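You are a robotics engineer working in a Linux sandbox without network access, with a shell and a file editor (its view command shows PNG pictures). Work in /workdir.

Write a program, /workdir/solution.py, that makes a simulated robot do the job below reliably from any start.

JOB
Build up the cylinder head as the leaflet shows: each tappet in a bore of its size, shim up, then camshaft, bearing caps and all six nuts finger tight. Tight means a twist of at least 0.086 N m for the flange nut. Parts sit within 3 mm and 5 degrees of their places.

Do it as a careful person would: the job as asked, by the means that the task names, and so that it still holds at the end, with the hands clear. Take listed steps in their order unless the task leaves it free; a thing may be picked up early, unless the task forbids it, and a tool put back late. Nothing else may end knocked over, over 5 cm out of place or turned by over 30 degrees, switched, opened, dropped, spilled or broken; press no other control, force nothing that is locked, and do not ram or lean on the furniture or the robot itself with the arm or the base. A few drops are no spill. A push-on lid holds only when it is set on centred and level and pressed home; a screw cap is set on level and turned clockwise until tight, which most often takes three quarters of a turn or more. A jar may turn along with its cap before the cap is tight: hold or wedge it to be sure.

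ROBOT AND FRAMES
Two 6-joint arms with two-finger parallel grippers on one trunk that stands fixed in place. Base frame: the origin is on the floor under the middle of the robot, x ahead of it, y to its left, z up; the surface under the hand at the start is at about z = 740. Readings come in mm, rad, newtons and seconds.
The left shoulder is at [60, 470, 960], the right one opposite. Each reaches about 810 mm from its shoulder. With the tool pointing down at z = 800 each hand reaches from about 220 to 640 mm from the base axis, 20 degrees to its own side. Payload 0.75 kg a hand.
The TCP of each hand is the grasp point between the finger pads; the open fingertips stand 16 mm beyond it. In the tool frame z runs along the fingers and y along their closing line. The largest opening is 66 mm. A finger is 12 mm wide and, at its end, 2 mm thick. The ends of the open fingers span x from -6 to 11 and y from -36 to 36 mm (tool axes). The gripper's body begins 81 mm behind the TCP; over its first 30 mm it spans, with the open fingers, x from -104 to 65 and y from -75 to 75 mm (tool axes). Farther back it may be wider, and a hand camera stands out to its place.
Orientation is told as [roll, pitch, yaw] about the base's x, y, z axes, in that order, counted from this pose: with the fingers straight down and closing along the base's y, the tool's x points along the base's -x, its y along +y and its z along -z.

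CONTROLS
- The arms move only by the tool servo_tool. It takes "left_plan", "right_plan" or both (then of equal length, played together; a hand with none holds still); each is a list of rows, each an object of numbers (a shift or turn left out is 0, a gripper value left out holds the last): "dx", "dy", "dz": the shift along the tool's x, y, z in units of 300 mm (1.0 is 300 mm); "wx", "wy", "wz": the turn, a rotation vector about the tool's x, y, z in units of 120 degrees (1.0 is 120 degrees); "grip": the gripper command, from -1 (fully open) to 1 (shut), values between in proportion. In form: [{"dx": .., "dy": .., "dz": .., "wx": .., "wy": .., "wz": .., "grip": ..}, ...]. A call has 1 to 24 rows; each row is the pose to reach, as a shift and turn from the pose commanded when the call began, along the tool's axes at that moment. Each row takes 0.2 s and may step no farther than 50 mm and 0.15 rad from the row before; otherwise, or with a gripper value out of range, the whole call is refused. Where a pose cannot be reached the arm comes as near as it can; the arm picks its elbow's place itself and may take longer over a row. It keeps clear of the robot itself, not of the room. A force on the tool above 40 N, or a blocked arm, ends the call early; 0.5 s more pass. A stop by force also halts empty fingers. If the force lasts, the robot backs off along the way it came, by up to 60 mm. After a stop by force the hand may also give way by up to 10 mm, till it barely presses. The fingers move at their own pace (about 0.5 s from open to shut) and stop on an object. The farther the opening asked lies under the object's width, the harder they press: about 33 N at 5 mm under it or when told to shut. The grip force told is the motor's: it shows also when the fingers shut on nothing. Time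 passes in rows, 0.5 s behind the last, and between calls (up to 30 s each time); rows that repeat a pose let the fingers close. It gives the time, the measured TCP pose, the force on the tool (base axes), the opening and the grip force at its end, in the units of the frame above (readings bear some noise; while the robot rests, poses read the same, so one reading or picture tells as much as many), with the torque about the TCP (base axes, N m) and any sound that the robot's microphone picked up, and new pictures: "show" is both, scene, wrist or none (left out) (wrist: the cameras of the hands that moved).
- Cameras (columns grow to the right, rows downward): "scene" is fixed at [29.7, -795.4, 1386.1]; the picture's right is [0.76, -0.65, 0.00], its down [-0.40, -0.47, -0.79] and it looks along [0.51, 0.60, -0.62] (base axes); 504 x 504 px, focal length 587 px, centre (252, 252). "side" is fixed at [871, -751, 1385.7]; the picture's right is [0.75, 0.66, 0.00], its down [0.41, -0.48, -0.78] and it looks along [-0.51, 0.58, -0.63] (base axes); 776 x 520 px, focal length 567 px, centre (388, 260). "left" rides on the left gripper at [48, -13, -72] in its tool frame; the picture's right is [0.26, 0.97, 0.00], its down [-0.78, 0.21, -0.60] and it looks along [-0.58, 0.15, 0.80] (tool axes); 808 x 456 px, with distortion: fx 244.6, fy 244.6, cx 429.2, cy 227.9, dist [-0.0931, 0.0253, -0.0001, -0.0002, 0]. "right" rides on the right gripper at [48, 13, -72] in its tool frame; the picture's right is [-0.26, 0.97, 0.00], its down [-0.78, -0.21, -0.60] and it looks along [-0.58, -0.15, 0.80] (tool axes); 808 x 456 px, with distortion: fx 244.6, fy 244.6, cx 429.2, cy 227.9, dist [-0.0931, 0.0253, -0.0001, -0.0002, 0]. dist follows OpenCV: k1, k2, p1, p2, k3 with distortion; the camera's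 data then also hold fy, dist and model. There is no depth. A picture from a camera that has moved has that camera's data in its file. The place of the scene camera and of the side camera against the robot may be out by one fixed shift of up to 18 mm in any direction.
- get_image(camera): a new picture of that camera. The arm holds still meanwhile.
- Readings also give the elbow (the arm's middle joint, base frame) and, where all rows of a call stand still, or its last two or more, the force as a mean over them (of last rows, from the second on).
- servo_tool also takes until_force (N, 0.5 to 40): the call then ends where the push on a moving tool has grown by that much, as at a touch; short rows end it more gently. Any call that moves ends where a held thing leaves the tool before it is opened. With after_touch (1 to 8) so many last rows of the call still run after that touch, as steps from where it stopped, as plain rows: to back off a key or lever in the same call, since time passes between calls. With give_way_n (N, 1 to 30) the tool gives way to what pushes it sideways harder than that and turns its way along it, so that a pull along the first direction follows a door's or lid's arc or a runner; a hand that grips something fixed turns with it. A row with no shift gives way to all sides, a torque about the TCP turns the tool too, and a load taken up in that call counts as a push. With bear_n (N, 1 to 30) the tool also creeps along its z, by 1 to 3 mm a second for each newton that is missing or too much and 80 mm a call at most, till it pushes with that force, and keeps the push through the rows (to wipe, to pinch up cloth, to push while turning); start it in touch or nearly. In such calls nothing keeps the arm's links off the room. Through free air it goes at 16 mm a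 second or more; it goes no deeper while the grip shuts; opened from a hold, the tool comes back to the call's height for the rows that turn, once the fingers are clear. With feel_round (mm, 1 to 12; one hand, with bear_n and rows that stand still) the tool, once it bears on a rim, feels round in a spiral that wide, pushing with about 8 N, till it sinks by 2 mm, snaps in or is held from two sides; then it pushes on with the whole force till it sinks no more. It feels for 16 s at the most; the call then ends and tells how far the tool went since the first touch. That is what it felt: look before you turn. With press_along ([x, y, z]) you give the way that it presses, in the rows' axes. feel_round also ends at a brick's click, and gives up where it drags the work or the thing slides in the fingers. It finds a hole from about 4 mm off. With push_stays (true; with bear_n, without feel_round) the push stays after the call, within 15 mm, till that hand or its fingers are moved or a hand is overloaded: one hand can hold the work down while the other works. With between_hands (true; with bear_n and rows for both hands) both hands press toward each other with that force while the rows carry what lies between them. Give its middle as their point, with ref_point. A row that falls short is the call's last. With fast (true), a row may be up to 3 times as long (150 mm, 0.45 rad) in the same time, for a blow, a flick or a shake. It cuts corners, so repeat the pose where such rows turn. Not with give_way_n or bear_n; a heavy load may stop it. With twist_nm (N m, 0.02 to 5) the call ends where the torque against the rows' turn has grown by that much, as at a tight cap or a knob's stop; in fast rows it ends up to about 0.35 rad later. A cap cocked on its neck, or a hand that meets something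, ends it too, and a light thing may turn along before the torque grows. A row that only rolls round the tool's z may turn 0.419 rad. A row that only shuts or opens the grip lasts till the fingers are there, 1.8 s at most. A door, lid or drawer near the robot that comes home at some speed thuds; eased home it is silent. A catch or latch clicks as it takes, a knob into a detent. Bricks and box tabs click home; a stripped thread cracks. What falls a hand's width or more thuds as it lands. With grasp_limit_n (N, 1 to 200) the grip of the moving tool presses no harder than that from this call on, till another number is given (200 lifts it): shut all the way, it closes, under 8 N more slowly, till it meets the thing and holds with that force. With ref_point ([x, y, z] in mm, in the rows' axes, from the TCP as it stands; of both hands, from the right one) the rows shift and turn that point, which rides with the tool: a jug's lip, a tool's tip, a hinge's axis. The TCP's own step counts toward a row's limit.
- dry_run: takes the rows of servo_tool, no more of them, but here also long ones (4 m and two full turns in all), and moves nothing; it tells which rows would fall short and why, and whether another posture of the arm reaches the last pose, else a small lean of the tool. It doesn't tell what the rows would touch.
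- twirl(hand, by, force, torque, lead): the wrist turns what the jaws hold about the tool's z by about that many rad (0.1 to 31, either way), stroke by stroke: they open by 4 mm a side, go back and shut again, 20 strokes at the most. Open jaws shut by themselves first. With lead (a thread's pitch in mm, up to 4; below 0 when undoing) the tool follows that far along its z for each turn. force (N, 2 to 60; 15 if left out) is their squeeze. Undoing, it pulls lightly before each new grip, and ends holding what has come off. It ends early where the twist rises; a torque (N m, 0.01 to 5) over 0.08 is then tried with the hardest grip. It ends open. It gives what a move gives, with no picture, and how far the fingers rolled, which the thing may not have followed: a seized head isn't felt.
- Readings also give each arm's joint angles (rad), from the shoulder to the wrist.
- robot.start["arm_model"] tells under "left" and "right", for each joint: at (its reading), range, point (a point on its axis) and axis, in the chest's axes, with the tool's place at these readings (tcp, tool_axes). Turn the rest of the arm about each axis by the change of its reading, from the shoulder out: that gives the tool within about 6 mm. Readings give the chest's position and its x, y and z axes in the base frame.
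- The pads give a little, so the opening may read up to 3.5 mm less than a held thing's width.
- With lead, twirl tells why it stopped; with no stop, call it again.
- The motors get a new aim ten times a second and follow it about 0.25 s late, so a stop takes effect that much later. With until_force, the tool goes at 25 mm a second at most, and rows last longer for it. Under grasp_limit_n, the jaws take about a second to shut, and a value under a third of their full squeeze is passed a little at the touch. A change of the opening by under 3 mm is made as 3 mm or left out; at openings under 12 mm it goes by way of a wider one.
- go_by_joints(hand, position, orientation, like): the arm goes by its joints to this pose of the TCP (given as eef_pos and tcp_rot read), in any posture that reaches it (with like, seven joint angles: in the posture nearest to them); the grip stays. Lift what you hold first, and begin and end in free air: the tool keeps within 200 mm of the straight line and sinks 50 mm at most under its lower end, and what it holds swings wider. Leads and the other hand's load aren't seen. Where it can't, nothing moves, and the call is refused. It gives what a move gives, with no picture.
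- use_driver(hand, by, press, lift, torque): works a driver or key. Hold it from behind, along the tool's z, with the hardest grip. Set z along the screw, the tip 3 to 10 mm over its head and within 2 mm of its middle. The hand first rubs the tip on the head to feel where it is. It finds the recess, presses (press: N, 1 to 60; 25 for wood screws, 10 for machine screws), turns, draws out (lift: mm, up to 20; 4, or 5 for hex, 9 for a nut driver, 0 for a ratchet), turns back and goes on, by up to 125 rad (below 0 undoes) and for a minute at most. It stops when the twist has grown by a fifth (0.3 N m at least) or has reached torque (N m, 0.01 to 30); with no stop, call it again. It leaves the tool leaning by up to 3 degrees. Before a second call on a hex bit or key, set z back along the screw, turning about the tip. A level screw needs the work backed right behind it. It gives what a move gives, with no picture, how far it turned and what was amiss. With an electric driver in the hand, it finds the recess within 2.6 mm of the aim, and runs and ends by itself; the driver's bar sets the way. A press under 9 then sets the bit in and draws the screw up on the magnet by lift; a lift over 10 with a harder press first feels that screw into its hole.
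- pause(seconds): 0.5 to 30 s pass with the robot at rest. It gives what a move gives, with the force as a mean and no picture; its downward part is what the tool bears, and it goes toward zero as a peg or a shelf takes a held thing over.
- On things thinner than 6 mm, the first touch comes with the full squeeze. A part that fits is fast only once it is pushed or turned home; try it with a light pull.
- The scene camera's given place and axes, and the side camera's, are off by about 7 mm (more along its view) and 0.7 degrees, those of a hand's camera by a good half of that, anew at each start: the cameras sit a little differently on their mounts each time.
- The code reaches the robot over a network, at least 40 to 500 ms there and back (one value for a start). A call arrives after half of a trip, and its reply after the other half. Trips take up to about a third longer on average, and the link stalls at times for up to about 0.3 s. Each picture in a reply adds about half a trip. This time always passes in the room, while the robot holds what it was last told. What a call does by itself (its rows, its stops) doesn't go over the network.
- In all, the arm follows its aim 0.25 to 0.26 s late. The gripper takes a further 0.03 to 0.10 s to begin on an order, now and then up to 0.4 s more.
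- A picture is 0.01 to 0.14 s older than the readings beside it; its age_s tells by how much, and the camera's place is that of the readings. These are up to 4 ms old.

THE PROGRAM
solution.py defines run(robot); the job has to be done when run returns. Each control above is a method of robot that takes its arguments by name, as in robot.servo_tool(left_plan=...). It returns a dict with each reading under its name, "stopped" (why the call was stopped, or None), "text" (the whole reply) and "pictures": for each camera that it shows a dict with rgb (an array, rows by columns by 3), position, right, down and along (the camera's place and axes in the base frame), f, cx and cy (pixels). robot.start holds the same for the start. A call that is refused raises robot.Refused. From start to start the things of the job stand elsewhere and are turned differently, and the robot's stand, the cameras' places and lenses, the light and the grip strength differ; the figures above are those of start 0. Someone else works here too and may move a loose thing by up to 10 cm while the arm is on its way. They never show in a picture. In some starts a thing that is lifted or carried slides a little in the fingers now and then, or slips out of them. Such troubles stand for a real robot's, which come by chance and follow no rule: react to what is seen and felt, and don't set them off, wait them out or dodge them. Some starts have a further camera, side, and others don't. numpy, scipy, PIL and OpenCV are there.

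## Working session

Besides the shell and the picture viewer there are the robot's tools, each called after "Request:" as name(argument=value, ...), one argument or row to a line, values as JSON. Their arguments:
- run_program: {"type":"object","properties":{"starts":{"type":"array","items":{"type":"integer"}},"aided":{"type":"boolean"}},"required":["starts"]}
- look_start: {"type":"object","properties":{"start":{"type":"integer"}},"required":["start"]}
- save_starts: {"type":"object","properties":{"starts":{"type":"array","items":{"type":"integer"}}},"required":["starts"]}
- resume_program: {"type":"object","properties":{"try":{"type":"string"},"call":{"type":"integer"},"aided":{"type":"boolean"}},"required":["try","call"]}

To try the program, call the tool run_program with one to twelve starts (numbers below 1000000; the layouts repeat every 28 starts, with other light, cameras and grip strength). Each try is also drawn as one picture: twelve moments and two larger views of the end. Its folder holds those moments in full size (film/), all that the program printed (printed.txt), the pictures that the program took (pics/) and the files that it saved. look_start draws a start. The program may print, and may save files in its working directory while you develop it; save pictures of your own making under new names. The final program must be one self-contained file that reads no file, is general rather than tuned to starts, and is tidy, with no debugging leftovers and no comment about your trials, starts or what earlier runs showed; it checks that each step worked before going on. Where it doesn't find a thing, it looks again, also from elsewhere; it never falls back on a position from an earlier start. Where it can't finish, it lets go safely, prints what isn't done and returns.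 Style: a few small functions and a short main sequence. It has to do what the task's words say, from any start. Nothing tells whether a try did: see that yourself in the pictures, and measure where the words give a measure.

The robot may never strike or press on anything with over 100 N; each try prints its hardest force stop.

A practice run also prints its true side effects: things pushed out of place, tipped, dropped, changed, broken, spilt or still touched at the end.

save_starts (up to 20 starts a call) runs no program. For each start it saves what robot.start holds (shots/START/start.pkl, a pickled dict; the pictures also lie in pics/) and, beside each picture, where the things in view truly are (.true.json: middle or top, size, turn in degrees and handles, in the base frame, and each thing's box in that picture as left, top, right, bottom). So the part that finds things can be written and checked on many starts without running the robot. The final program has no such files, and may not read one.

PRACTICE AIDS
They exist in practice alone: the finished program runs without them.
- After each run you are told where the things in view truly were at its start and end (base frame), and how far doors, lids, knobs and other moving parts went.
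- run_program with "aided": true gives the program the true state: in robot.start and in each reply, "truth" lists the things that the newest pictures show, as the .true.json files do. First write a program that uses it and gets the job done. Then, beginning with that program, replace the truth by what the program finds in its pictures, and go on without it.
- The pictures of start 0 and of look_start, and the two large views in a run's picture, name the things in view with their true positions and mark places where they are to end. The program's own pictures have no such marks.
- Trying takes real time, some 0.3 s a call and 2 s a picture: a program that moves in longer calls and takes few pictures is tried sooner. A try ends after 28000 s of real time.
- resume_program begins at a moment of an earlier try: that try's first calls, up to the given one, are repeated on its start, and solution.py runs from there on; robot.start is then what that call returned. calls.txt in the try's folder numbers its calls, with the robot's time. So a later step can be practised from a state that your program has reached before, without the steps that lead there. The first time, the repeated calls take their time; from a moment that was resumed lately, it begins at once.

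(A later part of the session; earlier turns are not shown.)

```bash
cd /workdir && ls -la . dev tmp runs | head -120 && cat dev/base.py dev/geo.py
```

```text
.:
total 36
drwxr-xr-x  8 agent agent 4096 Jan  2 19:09 .
drwxr-xr-x 22 root  root  4096 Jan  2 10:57 ..
drwxr-xr-x  3 agent agent 4096 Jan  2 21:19 dev
drwxr-xr-x  2 agent agent 4096 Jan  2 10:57 pics
drwxr-xr-x  6 agent agent 4096 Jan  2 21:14 runs
drwxr-xr-x 30 agent agent 4096 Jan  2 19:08 shots
-rw-r--r--  1 agent agent 1604 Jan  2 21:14 solution.py
drwxr-xr-x  3 agent agent 4096 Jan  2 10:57 start0
drwxr-xr-x  2 agent agent 4096 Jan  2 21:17 tmp

dev:
total 56
drwxr-xr-x 3 agent agent 4096 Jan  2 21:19 .
drwxr-xr-x 8 agent agent 4096 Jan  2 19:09 ..
drwxr-xr-x 2 agent agent 4096 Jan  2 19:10 __pycache__
-rw-r--r-- 1 agent agent 2196 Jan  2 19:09 base.py
-rw-r--r-- 1 agent agent 2071 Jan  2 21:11 bundle.py
-rw-r--r-- 1 agent agent 2918 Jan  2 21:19 feas.py
-rw-r--r-- 1 agent agent 1496 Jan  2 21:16 fingerfit.py
-rw-r--r-- 1 agent agent 1134 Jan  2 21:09 geo.py
-rw-r--r-- 1 agent agent 3465 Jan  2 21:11 headfit.py
-rw-r--r-- 1 agent agent 2172 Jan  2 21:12 layouts.py
-rw-r--r-- 1 agent agent  761 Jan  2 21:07 mosaic.py
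-rw-r--r-- 1 agent agent 6063 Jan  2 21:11 vis.py
-rw-r--r-- 1 agent agent  842 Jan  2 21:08 zoom.py

runs:
total 24
drwxr-xr-x 6 agent agent 4096 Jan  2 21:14 .
drwxr-xr-x 8 agent agent 4096 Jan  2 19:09 ..
drwxr-xr-x 3 agent agent 4096 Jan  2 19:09 003_start4
drwxr-xr-x 4 agent agent 4096 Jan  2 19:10 004_start0
drwxr-xr-x 4 agent agent 4096 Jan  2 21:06 005_start0
drwxr-xr-x 4 agent agent 4096 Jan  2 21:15 006_start0

tmp:
total 512384
drwxr-xr-x 2 agent agent      4096 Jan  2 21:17 .
drwxr-xr-x 8 agent agent      4096 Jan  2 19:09 ..
-rw-r--r-- 1 agent agent   3570660 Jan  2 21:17 a.png
-rw-r--r-- 1 agent agent   2640017 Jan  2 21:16 b.png
-rw-r--r-- 1 agent agent      2687 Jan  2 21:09 ba0.py
-rw-r--r-- 1 agent agent   3827781 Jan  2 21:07 c.png
-rw-r--r-- 1 agent agent  70786999 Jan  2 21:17 fobs.pkl
-rw-r--r-- 1 agent agent 221869134 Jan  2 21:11 hf.pkl
-rw-r--r-- 1 agent agent 221869657 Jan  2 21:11 hf2.pkl
-rw-r--r-- 1 agent agent     74735 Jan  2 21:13 layouts.pkl
-rw-r--r-- 1 agent agent      2098 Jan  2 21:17 t.py
-rw-r--r-- 1 agent agent       648 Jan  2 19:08 tr.py
import numpy as np, pickle, time
from scipy.spatial.transform import Rotation as Rot
R0=np.diag([-1.,1.,-1.])
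def rpy2R(rpy): return Rot.from_euler('xyz',rpy).as_matrix()@R0
def R2rpy(R): return Rot.from_matrix(R@R0).as_euler('xyz')
def down(yaw,roll=0,pitch=0): return Rot.from_euler('z',yaw).as_matrix()@rpy2R([roll,pitch,0])
LOG=[]
class Arm:
    def __init__(s,robot,side,st):
        s.robot,s.side,s.st=robot,side,st
    @property
    def p(s): return np.array(s.st['r'][s.side+'_eef_pos'],float)
    @property
    def R(s): return rpy2R(s.st['r'][s.side+'_tcp_rot'])
    @property
    def F(s): return np.array(s.st['r'][s.side+'_wrist_force'],float)
    @property
    def w(s): return s.st['r'][s.side+'_grip_width']
    def rows(s,rows,tag='',**kw):
        r=s.robot.servo_tool(**{s.side+'_plan':rows},**kw)
        s.st['r']=r
        LOG.append(dict(tag=tag,side=s.side,rows=rows,kw=kw,r=r))
        return r
    def row(s,d=(0,0,0),w=(0,0,0),grip=None):
        o=dict(dx=d[0]/300,dy=d[1]/300,dz=d[2]/300,wx=w[0]/2.0943951,wy=w[1]/2.0943951,wz=w[2]/2.0943951)
        o={k:float(v) for k,v in o.items()}
        if grip is not None:o['grip']=float(grip)
        return o
    def move(s,p,R=None,step=40,grip=None,hold=1,tag='',**kw):
        R=s.R if R is None else R
        d=s.R.T@(np.array(p,float)-s.p); w=Rot.from_matrix(s.R.T@R).as_rotvec()
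        n=int(max(1,np.ceil(np.linalg.norm(d)/step),np.ceil(np.linalg.norm(w)/0.14)))
        n=min(n,24-hold)
        rows=[s.row(d*(i+1)/n,w*(i+1)/n,grip) for i in range(n)]
        rows+=[rows[-1]]*hold
        return s.rows(rows,tag=tag,**kw)
    def goto(s,p,R=None,it=2,**kw):
        R=s.R if R is None else R
        for i in range(it-1): s.move(p,R,**{k:v for k,v in kw.items() if k not in('show','tag')})
        return s.move(p,R,**kw)
    def say(s,t=''):
        r=s.st['r']
        print(t,s.side,'t',r['time'],'p',s.p,'rpy',np.round(np.degrees(r[s.side+'_tcp_rot']),2),'F',s.F,'M',r[s.side+'_moment'],'w',s.w,'ff',r[s.side+'_finger_force'],'stop',r['stopped'])
def arms(robot):
    st={'r':robot.start}
    return Arm(robot,'left',st),Arm(robot,'right',st)
def save(name='log.pkl'):
    pickle.dump(LOG,open(name,'wb'))
import numpy as np, cv2, json
from scipy.spatial.transform import Rotation as Rot
def T_of(R,p):
    T=np.eye(4);T[:3,:3]=R;T[:3,3]=p;return T
def ortho(R):
    u,_,v=np.linalg.svd(R);return u@v
def camT(c): return T_of(ortho(np.array([c['right'],c['down'],c['along']]).T),c['position'])
def se3(x): return T_of(Rot.from_rotvec(x[:3]).as_matrix(),x[3:6])
def inv(T): return T_of(T[:3,:3].T,-T[:3,:3].T@T[:3,3])
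def app(T,P): return np.asarray(P,float)@T[:3,:3].T+T[:3,3]
def proj(c,Pc):
    x=Pc[...,0]/Pc[...,2];y=Pc[...,1]/Pc[...,2]
    k1,k2,p1,p2,k3=c.get('dist',np.zeros(5))
    r2=x*x+y*y;g=1+r2*(k1+r2*(k2+r2*k3))
    return np.stack([c['f']*(x*g+2*p1*x*y+p2*(r2+2*x*x))+c['cx'],c.get('fy',c['f'])*(y*g+p1*(r2+2*y*y)+2*p2*x*y)+c['cy']],-1)
def rays(c,uv):
    K=np.array([[c['f'],0,c['cx']],[0,c.get('fy',c['f']),c['cy']],[0,0,1]])
    n=cv2.undistortPointsIter(np.asarray(uv,float).reshape(-1,1,2),K,np.array(c.get('dist',np.zeros(5)),float),None,None,(3,30,1e-9))[:,0]
    return np.c_[n,np.ones(len(n))]
def load(f):
    c=json.load(open(f+'.json'));c['bgr']=cv2.imread(f+'.png');c['rgb']=c['bgr'][...,::-1].copy();return c
```

```bash
cd /workdir && cat dev/vis.py dev/headfit.py && cat solution.py
```

```text
from geo import *
from scipy import ndimage
EX,EY,EZ=np.eye(3)
class Shape:
    """Edge samples (point, tangent, inward way, face normal, sign) with the solids that hide them."""
    def __init__(s):
        s.rows=[];s.boxes=[];s.rods=[];s.pits=[];s.outl=[]
    def line(s,a,b,inward,normal,sign,gap=3.0,n=None):
        a,b=np.array(a,float),np.array(b,float)
        n=n or max(2,int(np.linalg.norm(b-a)/gap))
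        for t in (np.arange(n)+.5)/n: s.rows.append(np.r_[a+t*(b-a),(b-a)/np.linalg.norm(b-a),inward,normal,sign])
    def ring(s,c,r,sign,n=32,axis=EZ):
        e1=np.cross(axis,EY if abs(axis[1])<.9 else EX);e2=np.cross(axis,e1)
        for a in np.arange(n)*2*np.pi/n:
            d=e1*np.cos(a)+e2*np.sin(a)
            s.rows.append(np.r_[c+r*d,np.cross(axis,d),-d,axis,sign])
    def rod(s,a,b,r,sign,n=8,ends=(8,8),solid=True):
        a,b=np.array(a,float),np.array(b,float)
        if solid: s.rods.append((a,b,r))
        if n: s.outl.append((a,b,r,sign,n,ends))
    def samples(s,eye):
        out=[np.array(s.rows).reshape(-1,13)]
        for a,b,r,sign,n,ends in s.outl:
            ax=(b-a)/np.linalg.norm(b-a);v=eye-a;h=v@ax;v=v-h*ax;d=max(np.linalg.norm(v),1e-6);e1=v/d;e2=np.cross(ax,e1)
            lim=np.arccos(min(r/d,1))
            for side in (-1,1):
                nrm=e1*np.cos(lim)+side*e2*np.sin(lim)
                t=((np.arange(n)+.5)/n)[:,None]
                out.append(np.c_[a+t*(b-a)+r*nrm,np.tile(np.r_[ax,-nrm,e1,sign],(n,1))])
            for c,m,seen in ((a,ends[0],h<0),(b,ends[1],h>np.linalg.norm(b-a))):
                if not m: continue
                t=(np.arange(m)+.5)/m*2-1
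                ang=(np.pi+t*(np.pi-lim) if seen else t*lim)[:,None]
                nrm=e1*np.cos(ang)+e2*np.sin(ang)
                inward=-nrm if seen else np.tile((a+b)/2-c,(m,1))/np.linalg.norm((b-a)/2)
                out.append(np.c_[c+r*nrm,np.cross(ax,nrm),inward,np.tile(np.r_[(eye-c)/np.linalg.norm(eye-c),sign],(m,1))])
        return np.vstack(out)
    def hides(s,P,eye):
        d=eye-P;L=np.linalg.norm(d,axis=1);d=d/L[:,None];d[np.abs(d)<1e-9]=1e-9
        hid=np.zeros(len(P),bool);inpit=hid.copy()
        for c,r in s.pits:
            t=(c[2]-P[:,2])/d[:,2]
            m=(np.hypot(*(P[:,:2]-c[:2]).T)<r+.1)&(t>0.01)
            hid|=m&(np.hypot(*(P[:,:2]+t[:,None]*d[:,:2]-c[:2]).T)>r-1);inpit|=m
        for i,(lo,hi) in enumerate(s.boxes):
            t0,t1=(lo+.3-P)/d,(hi-.3-P)/d
            a,b=np.minimum(t0,t1).max(1),np.maximum(t0,t1).min(1)
            hid|=(b>np.maximum(a,0))&(a<L)&~(inpit&(i==0))
        for a,b,r in s.rods:
            H=np.linalg.norm(b-a);ax=(b-a)/H;q=P-a;qa,da=q@ax,d@ax+1e-9
            t0,t1=(.3-qa)/da,(H-.3-qa)/da
            lo,hi=np.maximum(np.minimum(t0,t1),0),np.minimum(np.maximum(t0,t1),L)
            q=q-qa[:,None]*ax;e=d-da[:,None]*ax
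            t=np.clip(-(q*e).sum(1)/((e*e).sum(1)+1e-9),lo,hi)
            hid|=(hi>lo)&(np.linalg.norm(q+t[:,None]*e,axis=1)<r-.3)
        return hid
def visible(shape,T,c,others=(),mask=None,S=None):
    eye=inv(T)[:3,3];S=shape.samples(eye) if S is None else S
    v=eye-S[:,:3];ok=(v*S[:,9:12]).sum(1)>0.08*np.linalg.norm(v,axis=1)
    Pc=app(T,S[:,:3]);ok&=(Pc[:,2]>15)&(np.hypot(Pc[:,0],Pc[:,1])<2.1*Pc[:,2])
    Pc[~ok]=[0,0,1]
    uv=proj(c,Pc);h,w=c['rgb'].shape[:2]
    ok&=(uv[:,0]>3)&(uv[:,0]<w-4)&(uv[:,1]>3)&(uv[:,1]<h-4)
    ok&=~shape.hides(S[:,:3],eye)
    for sh,To in others: ok&=~sh.hides(app(inv(To),Pc),inv(To)[:3,3])
    if mask is not None:
        i=np.clip(uv.round().astype(int),0,[w-1,h-1]);ok&=~mask[i[:,1],i[:,0]]
    return S,ok
def image_edges(S,T,c):
    uv=proj(c,app(T,S[:,:3]))
    t=proj(c,app(T,S[:,:3]+.1*S[:,3:6]))-uv;d=proj(c,app(T,S[:,:3]+.1*S[:,6:9]))-uv
    n=np.c_[-t[:,1],t[:,0]];n/=np.linalg.norm(n,axis=1)[:,None]+1e-12
    return uv,n*np.where((n*d).sum(1)*np.where(S[:,12]<0,-1,1)<0,-1,1)[:,None]
def gray(c):
    if 'gray' not in c: c['gray']=cv2.GaussianBlur(c['rgb'].astype(np.float32)@np.float32([.45,.45,.1]),(0,0),.6)
    return c['gray']
def seek(g,uv,n,signed,reach,least=4):
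    k=np.arange(-reach-1,reach+1.01,.5,dtype=np.float32);t=np.c_[-n[:,1],n[:,0]]
    prof=0
    for o in (-1,0,1):
        q=((uv+o*t)[:,None]+k[None,:,None]*n[:,None]).astype(np.float32)
        prof=prof+cv2.remap(g,q[...,0],q[...,1],cv2.INTER_LINEAR,borderMode=cv2.BORDER_REPLICATE)/3
    d=prof[:,2:]-prof[:,:-2];d=np.where(signed[:,None],d,np.abs(d));k=k[1:-1]
    peak=(d[:,1:-1]>=d[:,2:])&(d[:,1:-1]>d[:,:-2])&(d[:,1:-1]>least)
    sc=np.where(peak,np.sqrt(np.abs(d[:,1:-1]))*np.exp(-.7*(k[1:-1]/reach)**2),0)
    j=sc.argmax(1)+1;i=np.arange(len(j));a,b,c=d[i,j-1],d[i,j],d[i,j+1]
    off=k[j]+.25*np.clip((a-c)/np.minimum(a-2*b+c,-1e-6),-1,1)
    return off,np.where(sc.max(1)>0,b,0)
def best_shift(c,uv,n,signed,span,blur=1.5,step=2):
    key=('grad',blur)
    if key not in c:
        g=cv2.GaussianBlur(gray(c),(0,0),blur);G=np.dstack([cv2.Sobel(g,-1,1,0),cv2.Sobel(g,-1,0,1)])*(blur/3.2)
        c[key]=np.pad(G/(np.linalg.norm(G,axis=2,keepdims=True)+25),((200,200),(200,200),(0,0)))
    G=c[key];sc=0
    for (x,y),m,s in zip(uv.round().astype(int)+200,n.astype(np.float32),signed):
        v=G[y-span:y+span+1:step,x-span:x+span+1:step]@m
        sc=sc+(v*np.abs(v) if s else .5*v*v)
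    j=np.unravel_index(sc.argmax(),sc.shape)
    return np.array(j[::-1])*step-span,sc.max()
def draw(c,shape,T,im=None,others=(),mask=None,k=1,col=(0,0,255)):
    im=cv2.resize(c['rgb'][...,::-1],None,fx=k,fy=k,interpolation=cv2.INTER_CUBIC) if im is None else im
    S,ok=visible(shape,T,c,others,mask)
    if ok.any():
        uv,n=image_edges(S[ok],T,c)
        for p in uv: cv2.circle(im,tuple((((p+.5)*k-.5)*16).round().astype(int).tolist()),12 if k<2 else 20,col,-1,cv2.LINE_AA,4)
    return im
def finger_mask_img(c):
    m=(c['rgb'].max(2)<50).astype(np.uint8)
    m=cv2.morphologyEx(m,cv2.MORPH_OPEN,np.ones((15,15),np.uint8))
    lab,n=ndimage.label(m);keep=np.unique(lab[-1]);m=np.isin(lab,keep[keep>0])
    return cv2.dilate(m.astype(np.uint8),np.ones((11,11),np.uint8))>0
from vis import *
from scipy.optimize import least_squares
import pickle
par=dict(P=90.7,Bl=25.8,Bs=25.8,S=22.7,zs=26.7,zt=59,zb=-16,L=142.5,W=58.2,zr=3.8,F=108.1,b=8.9,Fv=72.2,zf=-59,rl=17,rs=14.5,rd=8.5,rt=4,hw=8,hl=31,rb=5.5,rj=12,Wi=51.5)
def head(p):
    globals().update(p);s=Shape()
    s.boxes.append((np.array([-L,-W,-70]),np.array([L,W,0])))
    for e in (-1,1):
        s.line([e*L,-50,0],[e*L,50,0],-e*EX,EZ,1,n=24)
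        s.line([-L,e*W,zr],[L,e*W,zr],-e*EY,EZ,1,n=50)
        s.boxes.append((np.array([-L,min(e*W,e*Wi),0]),np.array([L,max(e*W,e*Wi),zr])))
        for f in (-1,1):
            s.line([f*L,e*Wi,zr],[f*L,e*W,zr],-f*EX,EZ,1,n=2)
            for g in (-1,1): s.ring(np.array([f*F+g*b,e*Fv,zf]),rb,1,n=8)
    for u in (-P,0,P):
        for du,r in ((Bl,rl),(-Bs,rs)):
            c=np.array([u+du,0,0]);s.ring(c,r,-1,n=32);s.ring(c+zb*EZ,rd,-1,n=20);s.pits.append((c,r))
        s.boxes.append((np.array([u-hw,-hl,0]),np.array([u+hw,hl,zs-rj])))
        for e in (-1,1):
            s.boxes.append((np.array([u-hw,min(e*hl,e*rj*.8),0]),np.array([u+hw,max(e*hl,e*rj*.8),zs])))
            s.rod([u,e*S,zs],[u,e*S,zt],rt,-1,n=8,ends=(4,6))
            s.line([u+e*hw,-hl,0],[u+e*hw,hl,0],EZ,e*EX,-1,n=12)
            s.line([u-hw,e*hl,0],[u+hw,e*hl,0],EZ,e*EY,-1,n=4)
            s.line([u-hw,e*hl,zs],[u+hw,e*hl,zs],-EZ,e*EY,-1,n=4)
            s.line([u-hw,e*rj,zs],[u+hw,e*rj,zs],e*EY,EZ,1,n=4)
            for f in (-1,1):
                s.line([u+e*hw,f*rj,zs],[u+e*hw,f*hl,zs],-EZ,e*EX,-1,n=5)
                s.line([u+e*hw,f*hl,0],[u+e*hw,f*hl,zs],-f*EY,e*EX,0,n=5)
    return s
def track(c,shape,T,mask=None,reaches=(10,6,4,3,2,2),others=()):
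    for reach in reaches:
        S,ok=visible(shape,T,c,others,mask);S=S[ok]
        if len(S)<20: return T,0,0
        uv,n=image_edges(S,T,c);off,st=seek(gray(c),uv,n,S[:,12]!=0,reach)
        J=np.stack([((proj(c,app(se3(d*1e-4)@T,S[:,:3]))-uv)*n).sum(1)*1e4 for d in np.eye(6)],1)
        w0=np.minimum(st/20,1);x=np.zeros(6)
        for it in range(6):
            w=w0/(1+((off-J@x)/(reach/4))**2)
            x=np.linalg.solve(J.T@(w[:,None]*J)+np.diag([300]*3+[.02]*3),J.T@(w*off))
        T=se3(x)@T
    good=(st>0)&(np.abs(off-J@x)<1)
    return T,good.mean(),good.sum()
def coarse(c,shape,T,span=40,mask=None,rolls=(-.05,0,.05),scales=(.92,1,1.08)):
    best=(-1,T)
    for r in rolls:
        for k in scales:
            T2=se3(np.r_[0,0,r,0,0,0])@T;T2[2,3]+=(k-1)*np.linalg.norm(T[:3,3])
            S,ok=visible(shape,T2,c,(),mask);S=S[ok][::2]
            if len(S)<10: continue
            uv,n=image_edges(S,T2,c);d,sc=best_shift(c,uv,n,S[:,12]!=0,span)
            if sc>best[0]:
                m=np.median(uv,0);a,b_=rays(c,[m,m+d]);z=np.median(app(T2,S[:,:3])[:,2])
                T2[:3,3]+=(b_-a)*z;best=(sc,T2)
    return best[1]
if __name__=='__main__':
    from mosaic import mosaic
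    H=T_of(Rot.from_euler('z',1.595).as_matrix(),[496.4,-160.7,828.4])
    ks='003 006 008 011 013 016 018 021 023 026 028 031 034 036 039 041 044 052'.split()
    cs=[load(f'runs/005_start0/pics/{k}_right') for k in ks];sh=head(par);Ts=[];ims=[]
    for k,c in zip(ks,cs):
        c['mask']=finger_mask_img(c)
        T=coarse(c,sh,inv(camT(c))@H,mask=c['mask'])
        T,q,n=track(c,sh,T,c['mask']);Ts.append(T);print(k,round(q,2),n);c['q']=q
        ims.append(draw(c,sh,T,mask=c['mask']))
    mosaic(ims,'tmp/a.png',3,.8)
    pickle.dump((cs,Ts),open('tmp/hf.pkl','wb'))
import sys,os; sys.path.insert(0,'/workdir/dev')
from base import *
def run(robot):
    L,R=arms(robot)
    t=time.time()
    # own fingers at several openings, against the bench
    R.goto([330,-560,880],down(np.radians(-20),0,np.radians(30)))
    for g in (-1,-.5,0,.3,.6,1):
        R.rows([R.row(grip=g)]*3,show='wrist',tag='open');R.say()
    print('rt',time.time()-t,R.st['r']['time'])
    L.goto([330,480,880],down(np.radians(0),0,np.radians(30)))
    for g in (-1,-.5,0,.3,.6,1):
        L.rows([L.row(grip=g)]*3,show='wrist',tag='open');L.say()
    print('rt',time.time()-t,R.st['r']['time'])
    L.rows([L.row(grip=-1)]*3)
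    R.goto([330,-400,1000],down(0),grip=0.6)
    R.goto([330,-130,960],down(0))
    L.goto([330,300,1000],down(0))
    L.goto([330,200,1040],down(np.radians(-90),0,np.radians(-54)))
    L.goto([330,30,1040],down(np.radians(-90),0,np.radians(-54)),show='wrist');L.say()
    for yaw in (0,45,90,135,180):
        R.goto([330,-130,960],down(np.radians(yaw)));R.say()
        r=robot.get_image(camera='left');LOG.append(dict(tag='look',r=r,pose=R.st['r']))
    print(r.keys())
    print('rt',time.time()-t,R.st['r']['time'])
    robot.pause(seconds=20)
    print('rt',time.time()-t)
    R.goto([330,-330,960],down(np.radians(90)))
    R.goto([330,-330,960],down(np.radians(0)))
    R.goto([500,-470,900],down(np.radians(0)))
    for x in (600,630,640,645,650,655,660,665,670):
        r=R.goto([x,-470,900],down(0));R.say();print(r['right_joint angles'],[(k,v) for k,v in r.items() if 'reach' in k])
    print(robot.dry_run(right_plan=[R.row((-50,0,0))])['text'])
    save()
```

View /workdir/start0/pics/000_scene.png

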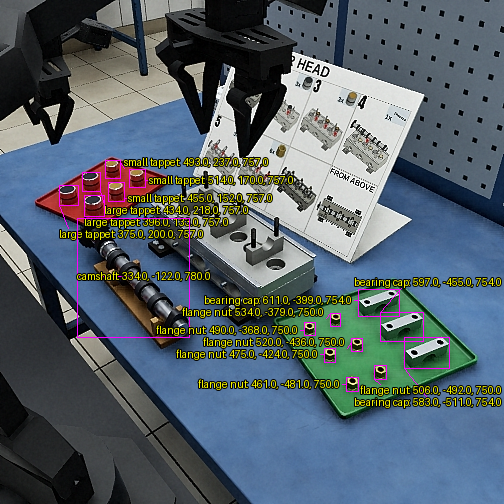

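View /workdir/start0/pics/000_side.png

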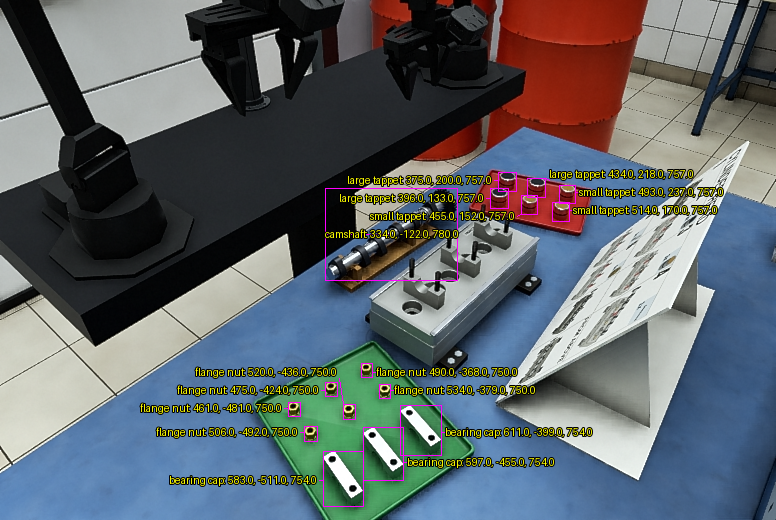

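```bash
cd /workdir && cat dev/feas.py dev/layouts.py dev/fingerfit.py dev/bundle.py dev/mosaic.py; ls runs/005_start0/pics | head -80; ls shots/0 shots/0/pics; df -h /workdir
```

```text
from geo import *
import pickle
R0=np.diag([-1.,1.,-1.])
SH={'left':np.array([60,470,960.]),'right':np.array([60,-470,960.])}
def Rz(a):return Rot.from_euler('z',a).as_matrix()
def Ry(a):return Rot.from_euler('y',a).as_matrix()
def Rx(a):return Rot.from_euler('x',a).as_matrix()
def aim(az,tilt,skew=0): return Rz(np.radians(az))@Rx(np.radians(skew))@Ry(np.radians(-tilt))@R0
def grip_pts(w):
    P=[]
    for s in np.r_[np.arange(0,64,2.),70,80,90]:
        xs=np.linspace(-1.5-.36*min(s,60),7.8+.21*min(s,60)+(8 if 48<s<70 else 0),7)
        for e in(-1,1):
            for y in np.linspace(w/2+.1*s,w/2+2.3+.41*min(s,48),3): P+=[[x,e*y,16.5-s] for x in xs]
    P+=[[x,y,z] for x in(-22,0,25) for y in np.linspace(-77,77,15) for z in(-81,-100)]
    P+=[[x,y,z] for x in(-30,30) for y in (-35,0,35) for z in np.arange(-100,-220,-15)]
    P+=[[x,y,z] for x,z in((47,-80),(57,-70),(66,-80),(57,-90),(35,-80)) for y in(-24,-12,0,12,24)]
    P+=[[x,y,z] for x,z in((-50,-112),(-75,-102),(-104,-90),(-115,-115)) for y in(-25,0,25)]
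    return np.array(P)
def dbox(P,lo,hi):
    q=np.maximum(lo-P,P-hi);return np.linalg.norm(np.maximum(q,0),axis=-1)+np.minimum(q.max(-1),0)
def dcyl(P,c,r,top):
    q=np.stack([np.hypot(P[...,0]-c[0],P[...,1]-c[1])-r,P[...,2]-top],-1);return np.linalg.norm(np.maximum(q,0),axis=-1)+np.minimum(q.max(-1),0)
def clear_head(P):
    d=dbox(P,np.array([-146,-60,-80]),np.array([146,60,3]))
    for u in(-92,0,92):
        d=np.minimum(d,dbox(P,np.array([u-8,-32,-9]),np.array([u+8,32,29])))
        for v in(-23,23): d=np.minimum(d,dcyl(P,(u,v),4,61.3))
    return d.min(-1)
def reach(side,p,R): return np.linalg.norm(p-200*R[...,2]-SH[side],axis=-1)
if __name__=='__main__':
    lay=pickle.load(open('tmp/layouts.pkl','rb'))
    Hr=Rz(np.pi/2)
    tabs={}
    for skew in (0,-8,8,-15,15):
      for du,r in((26,16.5),(-26,14)):
        G=grip_pts(2*r+3);rows=[]
        for az in range(-180,180,5):
            for tilt in range(-60,61,5):
                R=aim(az,tilt,skew)
                tip=np.array([du,0,27-3-7.]);p=tip-Hr.T@R@np.array([3,0,14.5])
                rows.append((az,tilt,clear_head(p+G@(Hr.T@R).T),*p,*R[:,2]))
        tabs[du,skew]=np.array(rows)
    for skews in((0,),(0,-8,8),(0,-8,8,-15,15)):
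      print('skews',skews)
      for s,(H,th) in lay.items():
        o=[]
        for u in(-92,0,92):
            for du in(-26,26):
                t=np.vstack([tabs[du,k] for k in skews]);p=H[:3,3]+(t[:,3:6]+[u,0,0])@Hr.T;b=(-99,)
                for side in SH:
                    ok=np.linalg.norm(p-200*t[:,6:9]-SH[side],axis=1)<594
                    if ok.any():
                        sc=np.where(ok,np.minimum(t[:,2],2.5)-np.abs(t[:,1])*1e-3,-99);i=sc.argmax();b=max(b,(sc[i],side[0],t[i,0],t[i,1],t[i,2]))
                o.append('%s az%4d t%3d c%4.1f'%b[1:])
        if len(skews)==1 or s in(3,6,8,11,12,13,14,16,18,21,23,25,27): print('%2d'%s,' | '.join(o))
from headfit import *
import glob
p,_,_=pickle.load(open('tmp/hf2.pkl','rb'))
p={k:v*92/90 for k,v in p.items()};sh=head(p)
def search(c,shape,z,xs,ys,yaws,blur=2.0):
    g=cv2.GaussianBlur(gray(c),(0,0),blur);G=np.dstack([cv2.Sobel(g,-1,1,0),cv2.Sobel(g,-1,0,1)])*(blur/3.2)
    G=G/(np.linalg.norm(G,axis=2,keepdims=True)+25);h,w=g.shape
    C=inv(camT(c));best=(-1,None)
    XY=np.stack(np.meshgrid(xs,ys),-1).reshape(-1,2);D=np.c_[XY-XY.mean(0),np.zeros(len(XY))]@C[:3,:3].T
    for yaw in yaws:
        H=T_of(Rot.from_euler('z',yaw).as_matrix(),np.r_[XY.mean(0),z])
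        S,ok=visible(shape,C@H,c);S=S[ok&(S[:,12]!=0)][::3];uv,n=image_edges(S,C@H,c)
        q=proj(c,app(C@H,S[:,:3])[None]+D[:,None]).round().astype(int)
        v=(G[np.clip(q[...,1],0,h-1),np.clip(q[...,0],0,w-1)]*n).sum(2);sc=(v*np.abs(v)).mean(1)
        if sc.max()>best[0]: H[:2,3]=XY[sc.argmax()];best=(sc.max(),H)
    return best
out={}
for s in range(28):
    res=[]
    for cam in ('scene','side'):
        c=load(f'shots/{s}/pics/000_{cam}')
        sc,H=search(c,sh,811,np.arange(360,680,5.),np.arange(-220,160,5.),np.radians(np.arange(75,106,3)))
        T,q,n=track(c,sh,inv(camT(c))@H,reaches=(3,2,2));H2=camT(c)@T
        res.append((q,sc,H[0,3],H[1,3],np.degrees(np.arctan2(H2[1,0],H2[0,0]))))
    th={}
    for f in glob.glob(f'shots/{s}/pics/*.true.json'):
        for t in json.load(open(f))['things']: th[(t['name'],tuple(t['centre']))]=t
    q,sc,x,y,yaw=max(res)
    if abs(res[0][2]-res[1][2])<30 and abs(res[0][3]-res[1][3])<30: x,y=(res[0][2]+res[1][2])/2,(res[0][3]+res[1][3])/2
    H=T_of(Rot.from_euler('z',np.radians(yaw)).as_matrix(),[x,y,811]);out[s]=(H,list(th.values()))
    st=app(H,[[u,v,0] for u in(-92,0,92) for v in (23,-23)])
    dR=np.hypot(st[:,0]-60,st[:,1]+470);dL=np.hypot(st[:,0]-60,st[:,1]-470)
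    f=lambda n,sy:[int(np.hypot(t['centre'][0]-60,t['centre'][1]-sy)) for t in th.values() if n in t['name']]
    print(s,np.round([r[0] for r in res],2),int(x),int(y),int(yaw),'R',dR.astype(int),'L',dL.astype(int),'tapL',max(f('tappet',470)),'cam R/L',f('cams',-470),f('cams',470),'capR',max(f('cap',-470)))
pickle.dump(out,open('tmp/layouts.pkl','wb'))
from vis import *
from headfit import coarse
from base import rpy2R
import pickle
from scipy.optimize import least_squares
fpar=dict(zt=16,xa=5,xb=-5,y0=0,far=.3,near=.28,th=1.3,sy=.42,ky=0)
def fingers(p,w):
    s=Shape();zt,xa,xb,y0,far,near,th,sy,ky=[p[k] for k in fpar]
    for e in(-1,1):
        y=e*(w/2+y0)
        s.line([xa-.7,y,zt],[xb+.7,y,zt],-EZ,-EZ,-1,n=8)
        s.line([xb-far,y+e*ky,zt-1],[xb-far*50,y+e*ky*50,zt-50],EX,-EZ+EX,-1,n=24)
        s.line([xa+near,y+e*(th+sy),zt-1],[xa+near*33,y+e*(th+sy*33),zt-33],-EX,-EZ+EX,-1,n=24)
    return s
if __name__=='__main__':
    from mosaic import mosaic
    obs=[]
    log=pickle.load(open('runs/006_start0/log.pkl','rb'))
    def add(c,r,side,g):
        T=inv(camT(c))@T_of(rpy2R(r[side+'_tcp_rot']),r[side+'_eef_pos']);c=dict(c);c['cx']-=.5;c['cy']-=.5
        obs.append((c,T,r[side+'_grip_width'],g,side))
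    for l in log:
        if l['tag']=='open' and l['r'][l['side']+'_grip_width']>15: add(l['r']['pictures'][l['side']],l['r'],l['side'],(0,l['side']))
    for s in range(28):
        d=pickle.load(open(f'shots/{s}/start.pkl','rb'))
        for side in('left','right'):
            add(d['pictures'][side],d,side,(s,side))
            if s<6: print(s,side,inv(obs[-1][1])[:3].round(3).tolist(),[d['pictures'][side][k] for k in('f','cx','cy','dist')])
    pickle.dump(obs,open('tmp/fobs.pkl','wb'))
    ims=[draw(c,fingers(fpar,w),T,k=2)[200:700,400:1300] for c,T,w,g,side in obs[:24:2]]
    mosaic(ims,'tmp/a.png',3,.7)
from vis import *
def bundle(build,par,free,cs,Ts,iters=(3,2,2,2,2),intr=(),others=None,fixpose=False,verbose=True):
    par=dict(par);Ts=list(Ts);di=dict(f=0.,cx=0.,cy=0.,k1=0.,k2=0.)
    def cam(c,d):
        o={k:c[k] for k in c};o['f']=c['f']+d['f'];o['fy']=c.get('fy',c['f'])+d['f'];o['cx']=c['cx']+d['cx'];o['cy']=c['cy']+d['cy'];o['dist']=np.array(c.get('dist',np.zeros(5)))+[d['k1'],d['k2'],0,0,0];return o
    for reach in iters:
        sh=build(par);shs=[build({**par,k:par[k]+1e-3}) for k in free];nf=len(free)+len(intr)
        Js=[];offs=[];ws=[]
        for i,(c0,T) in enumerate(zip(cs,Ts)):
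            gray(c0);c=cam(c0,di)
            S,ok=visible(sh,T,c,others[i] if others else (),c.get('mask'));S=S[ok]
            uv,n=image_edges(S,T,c);off,st=seek(gray(c),uv,n,S[:,12]!=0,reach)
            J=np.zeros((len(S),nf+6*len(cs)));eye=inv(T)[:3,3]
            for j,s2 in enumerate(shs):
                S2=s2.samples(eye)
                if len(S2)==len(ok): J[:,j]=((proj(c,app(T,S2[ok][:,:3]))-uv)*n).sum(1)*1e3
            for j,k in enumerate(intr): J[:,len(free)+j]=((proj(cam(c0,{**di,k:di[k]+1e-4}),app(T,S[:,:3]))-uv)*n).sum(1)*1e4
            if not fixpose: J[:,nf+6*i:nf+6*i+6]=np.stack([((proj(c,app(se3(d*1e-4)@T,S[:,:3]))-uv)*n).sum(1)*1e4 for d in np.eye(6)],1)
            Js.append(J);offs.append(off);ws.append(np.minimum(st/20,1))
        J=np.vstack(Js);off=np.concatenate(offs);w0=np.concatenate(ws);x=np.zeros(J.shape[1])
        for it in range(6):
            w=w0/(1+((off-J@x)/(reach/4))**2)
            x=np.linalg.solve(J.T@(w[:,None]*J)+np.diag([.05]*len(free)+[1e-3]*len(intr)+([30]*3+[.01]*3)*len(cs)),J.T@(w*off))
        for j,k in enumerate(free):par[k]+=x[j]
        for j,k in enumerate(intr):di[k]+=x[len(free)+j]
        Ts=[se3(x[nf+6*i:nf+6*i+6])@T for i,T in enumerate(Ts)]
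        r=np.abs(off-J@x)[w0>0]
        if verbose: print(reach,'med',np.median(r).round(3),'inl',(r<.7).mean().round(3))
    print({k:round(float(v),2) for k,v in par.items()},{k:round(float(di[k]),4) for k in intr})
    return par,Ts
import cv2, numpy as np, sys
def mosaic(fs,out,cols=2,scale=1.0):
    ims=[]
    for f in fs:
        i=cv2.imread(f) if isinstance(f,str) else f
        if scale!=1: i=cv2.resize(i,None,fx=scale,fy=scale,interpolation=cv2.INTER_AREA if scale<1 else cv2.INTER_CUBIC)
        if isinstance(f,str): cv2.putText(i,f.split('/')[-1][:-4],(4,14),0,0.5,(0,255,255),1)
        ims.append(i)
    h=max(i.shape[0] for i in ims);w=max(i.shape[1] for i in ims)
    ims=[cv2.copyMakeBorder(i,0,h-i.shape[0],0,w-i.shape[1],0) for i in ims]
    while len(ims)%cols: ims.append(ims[0]*0)
    cv2.imwrite(out,np.vstack([np.hstack(ims[r:r+cols]) for r in range(0,len(ims),cols)]))
if __name__=='__main__':
    mosaic(sys.argv[4:],sys.argv[1],int(sys.argv[2]),float(sys.argv[3]))
000_left.json
000_left.png
000_right.json
000_right.png
000_scene.json
000_scene.png
000_side.json
000_side.png
003_right.json
003_right.png
006_right.json
006_right.png
008_right.json
008_right.png
011_right.json
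011_right.png
013_right.json
013_right.png
016_right.json
016_right.png
018_right.json
018_right.png
021_right.json
021_right.png
023_right.json
023_right.png
026_right.json
026_right.png
028_right.json
028_right.png
031_right.json
031_right.png
034_right.json
034_right.png
036_right.json
036_right.png
039_right.json
039_right.png
041_right.json
041_right.png
044_right.json
044_right.png
047_right.json
047_right.png
049_right.json
049_right.png
052_right.json
052_right.png
054_right.json
054_right.png
056_right.json
056_right.png
059_right.json
059_right.png
062_right.json
062_right.png
064_right.json
064_right.png
shots/0:
pics
start.pkl

shots/0/pics:
000_left.json
000_left.png
000_left.true.json
000_right.json
000_right.png
000_right.true.json
000_scene.json
000_scene.png
000_scene.true.json
000_side.json
000_side.png
000_side.true.json
Filesystem      Size  Used Avail Use% Mounted on
/dev/vda        252G  2.2G   79G   3% /
```

```bash
cd /workdir && python3 dev/mosaic.py tmp/a.png 2 1.0 runs/005_start0/pics/0{08,26,47,49,54,56,59,62}_right.png
```

```text
(no output)
```

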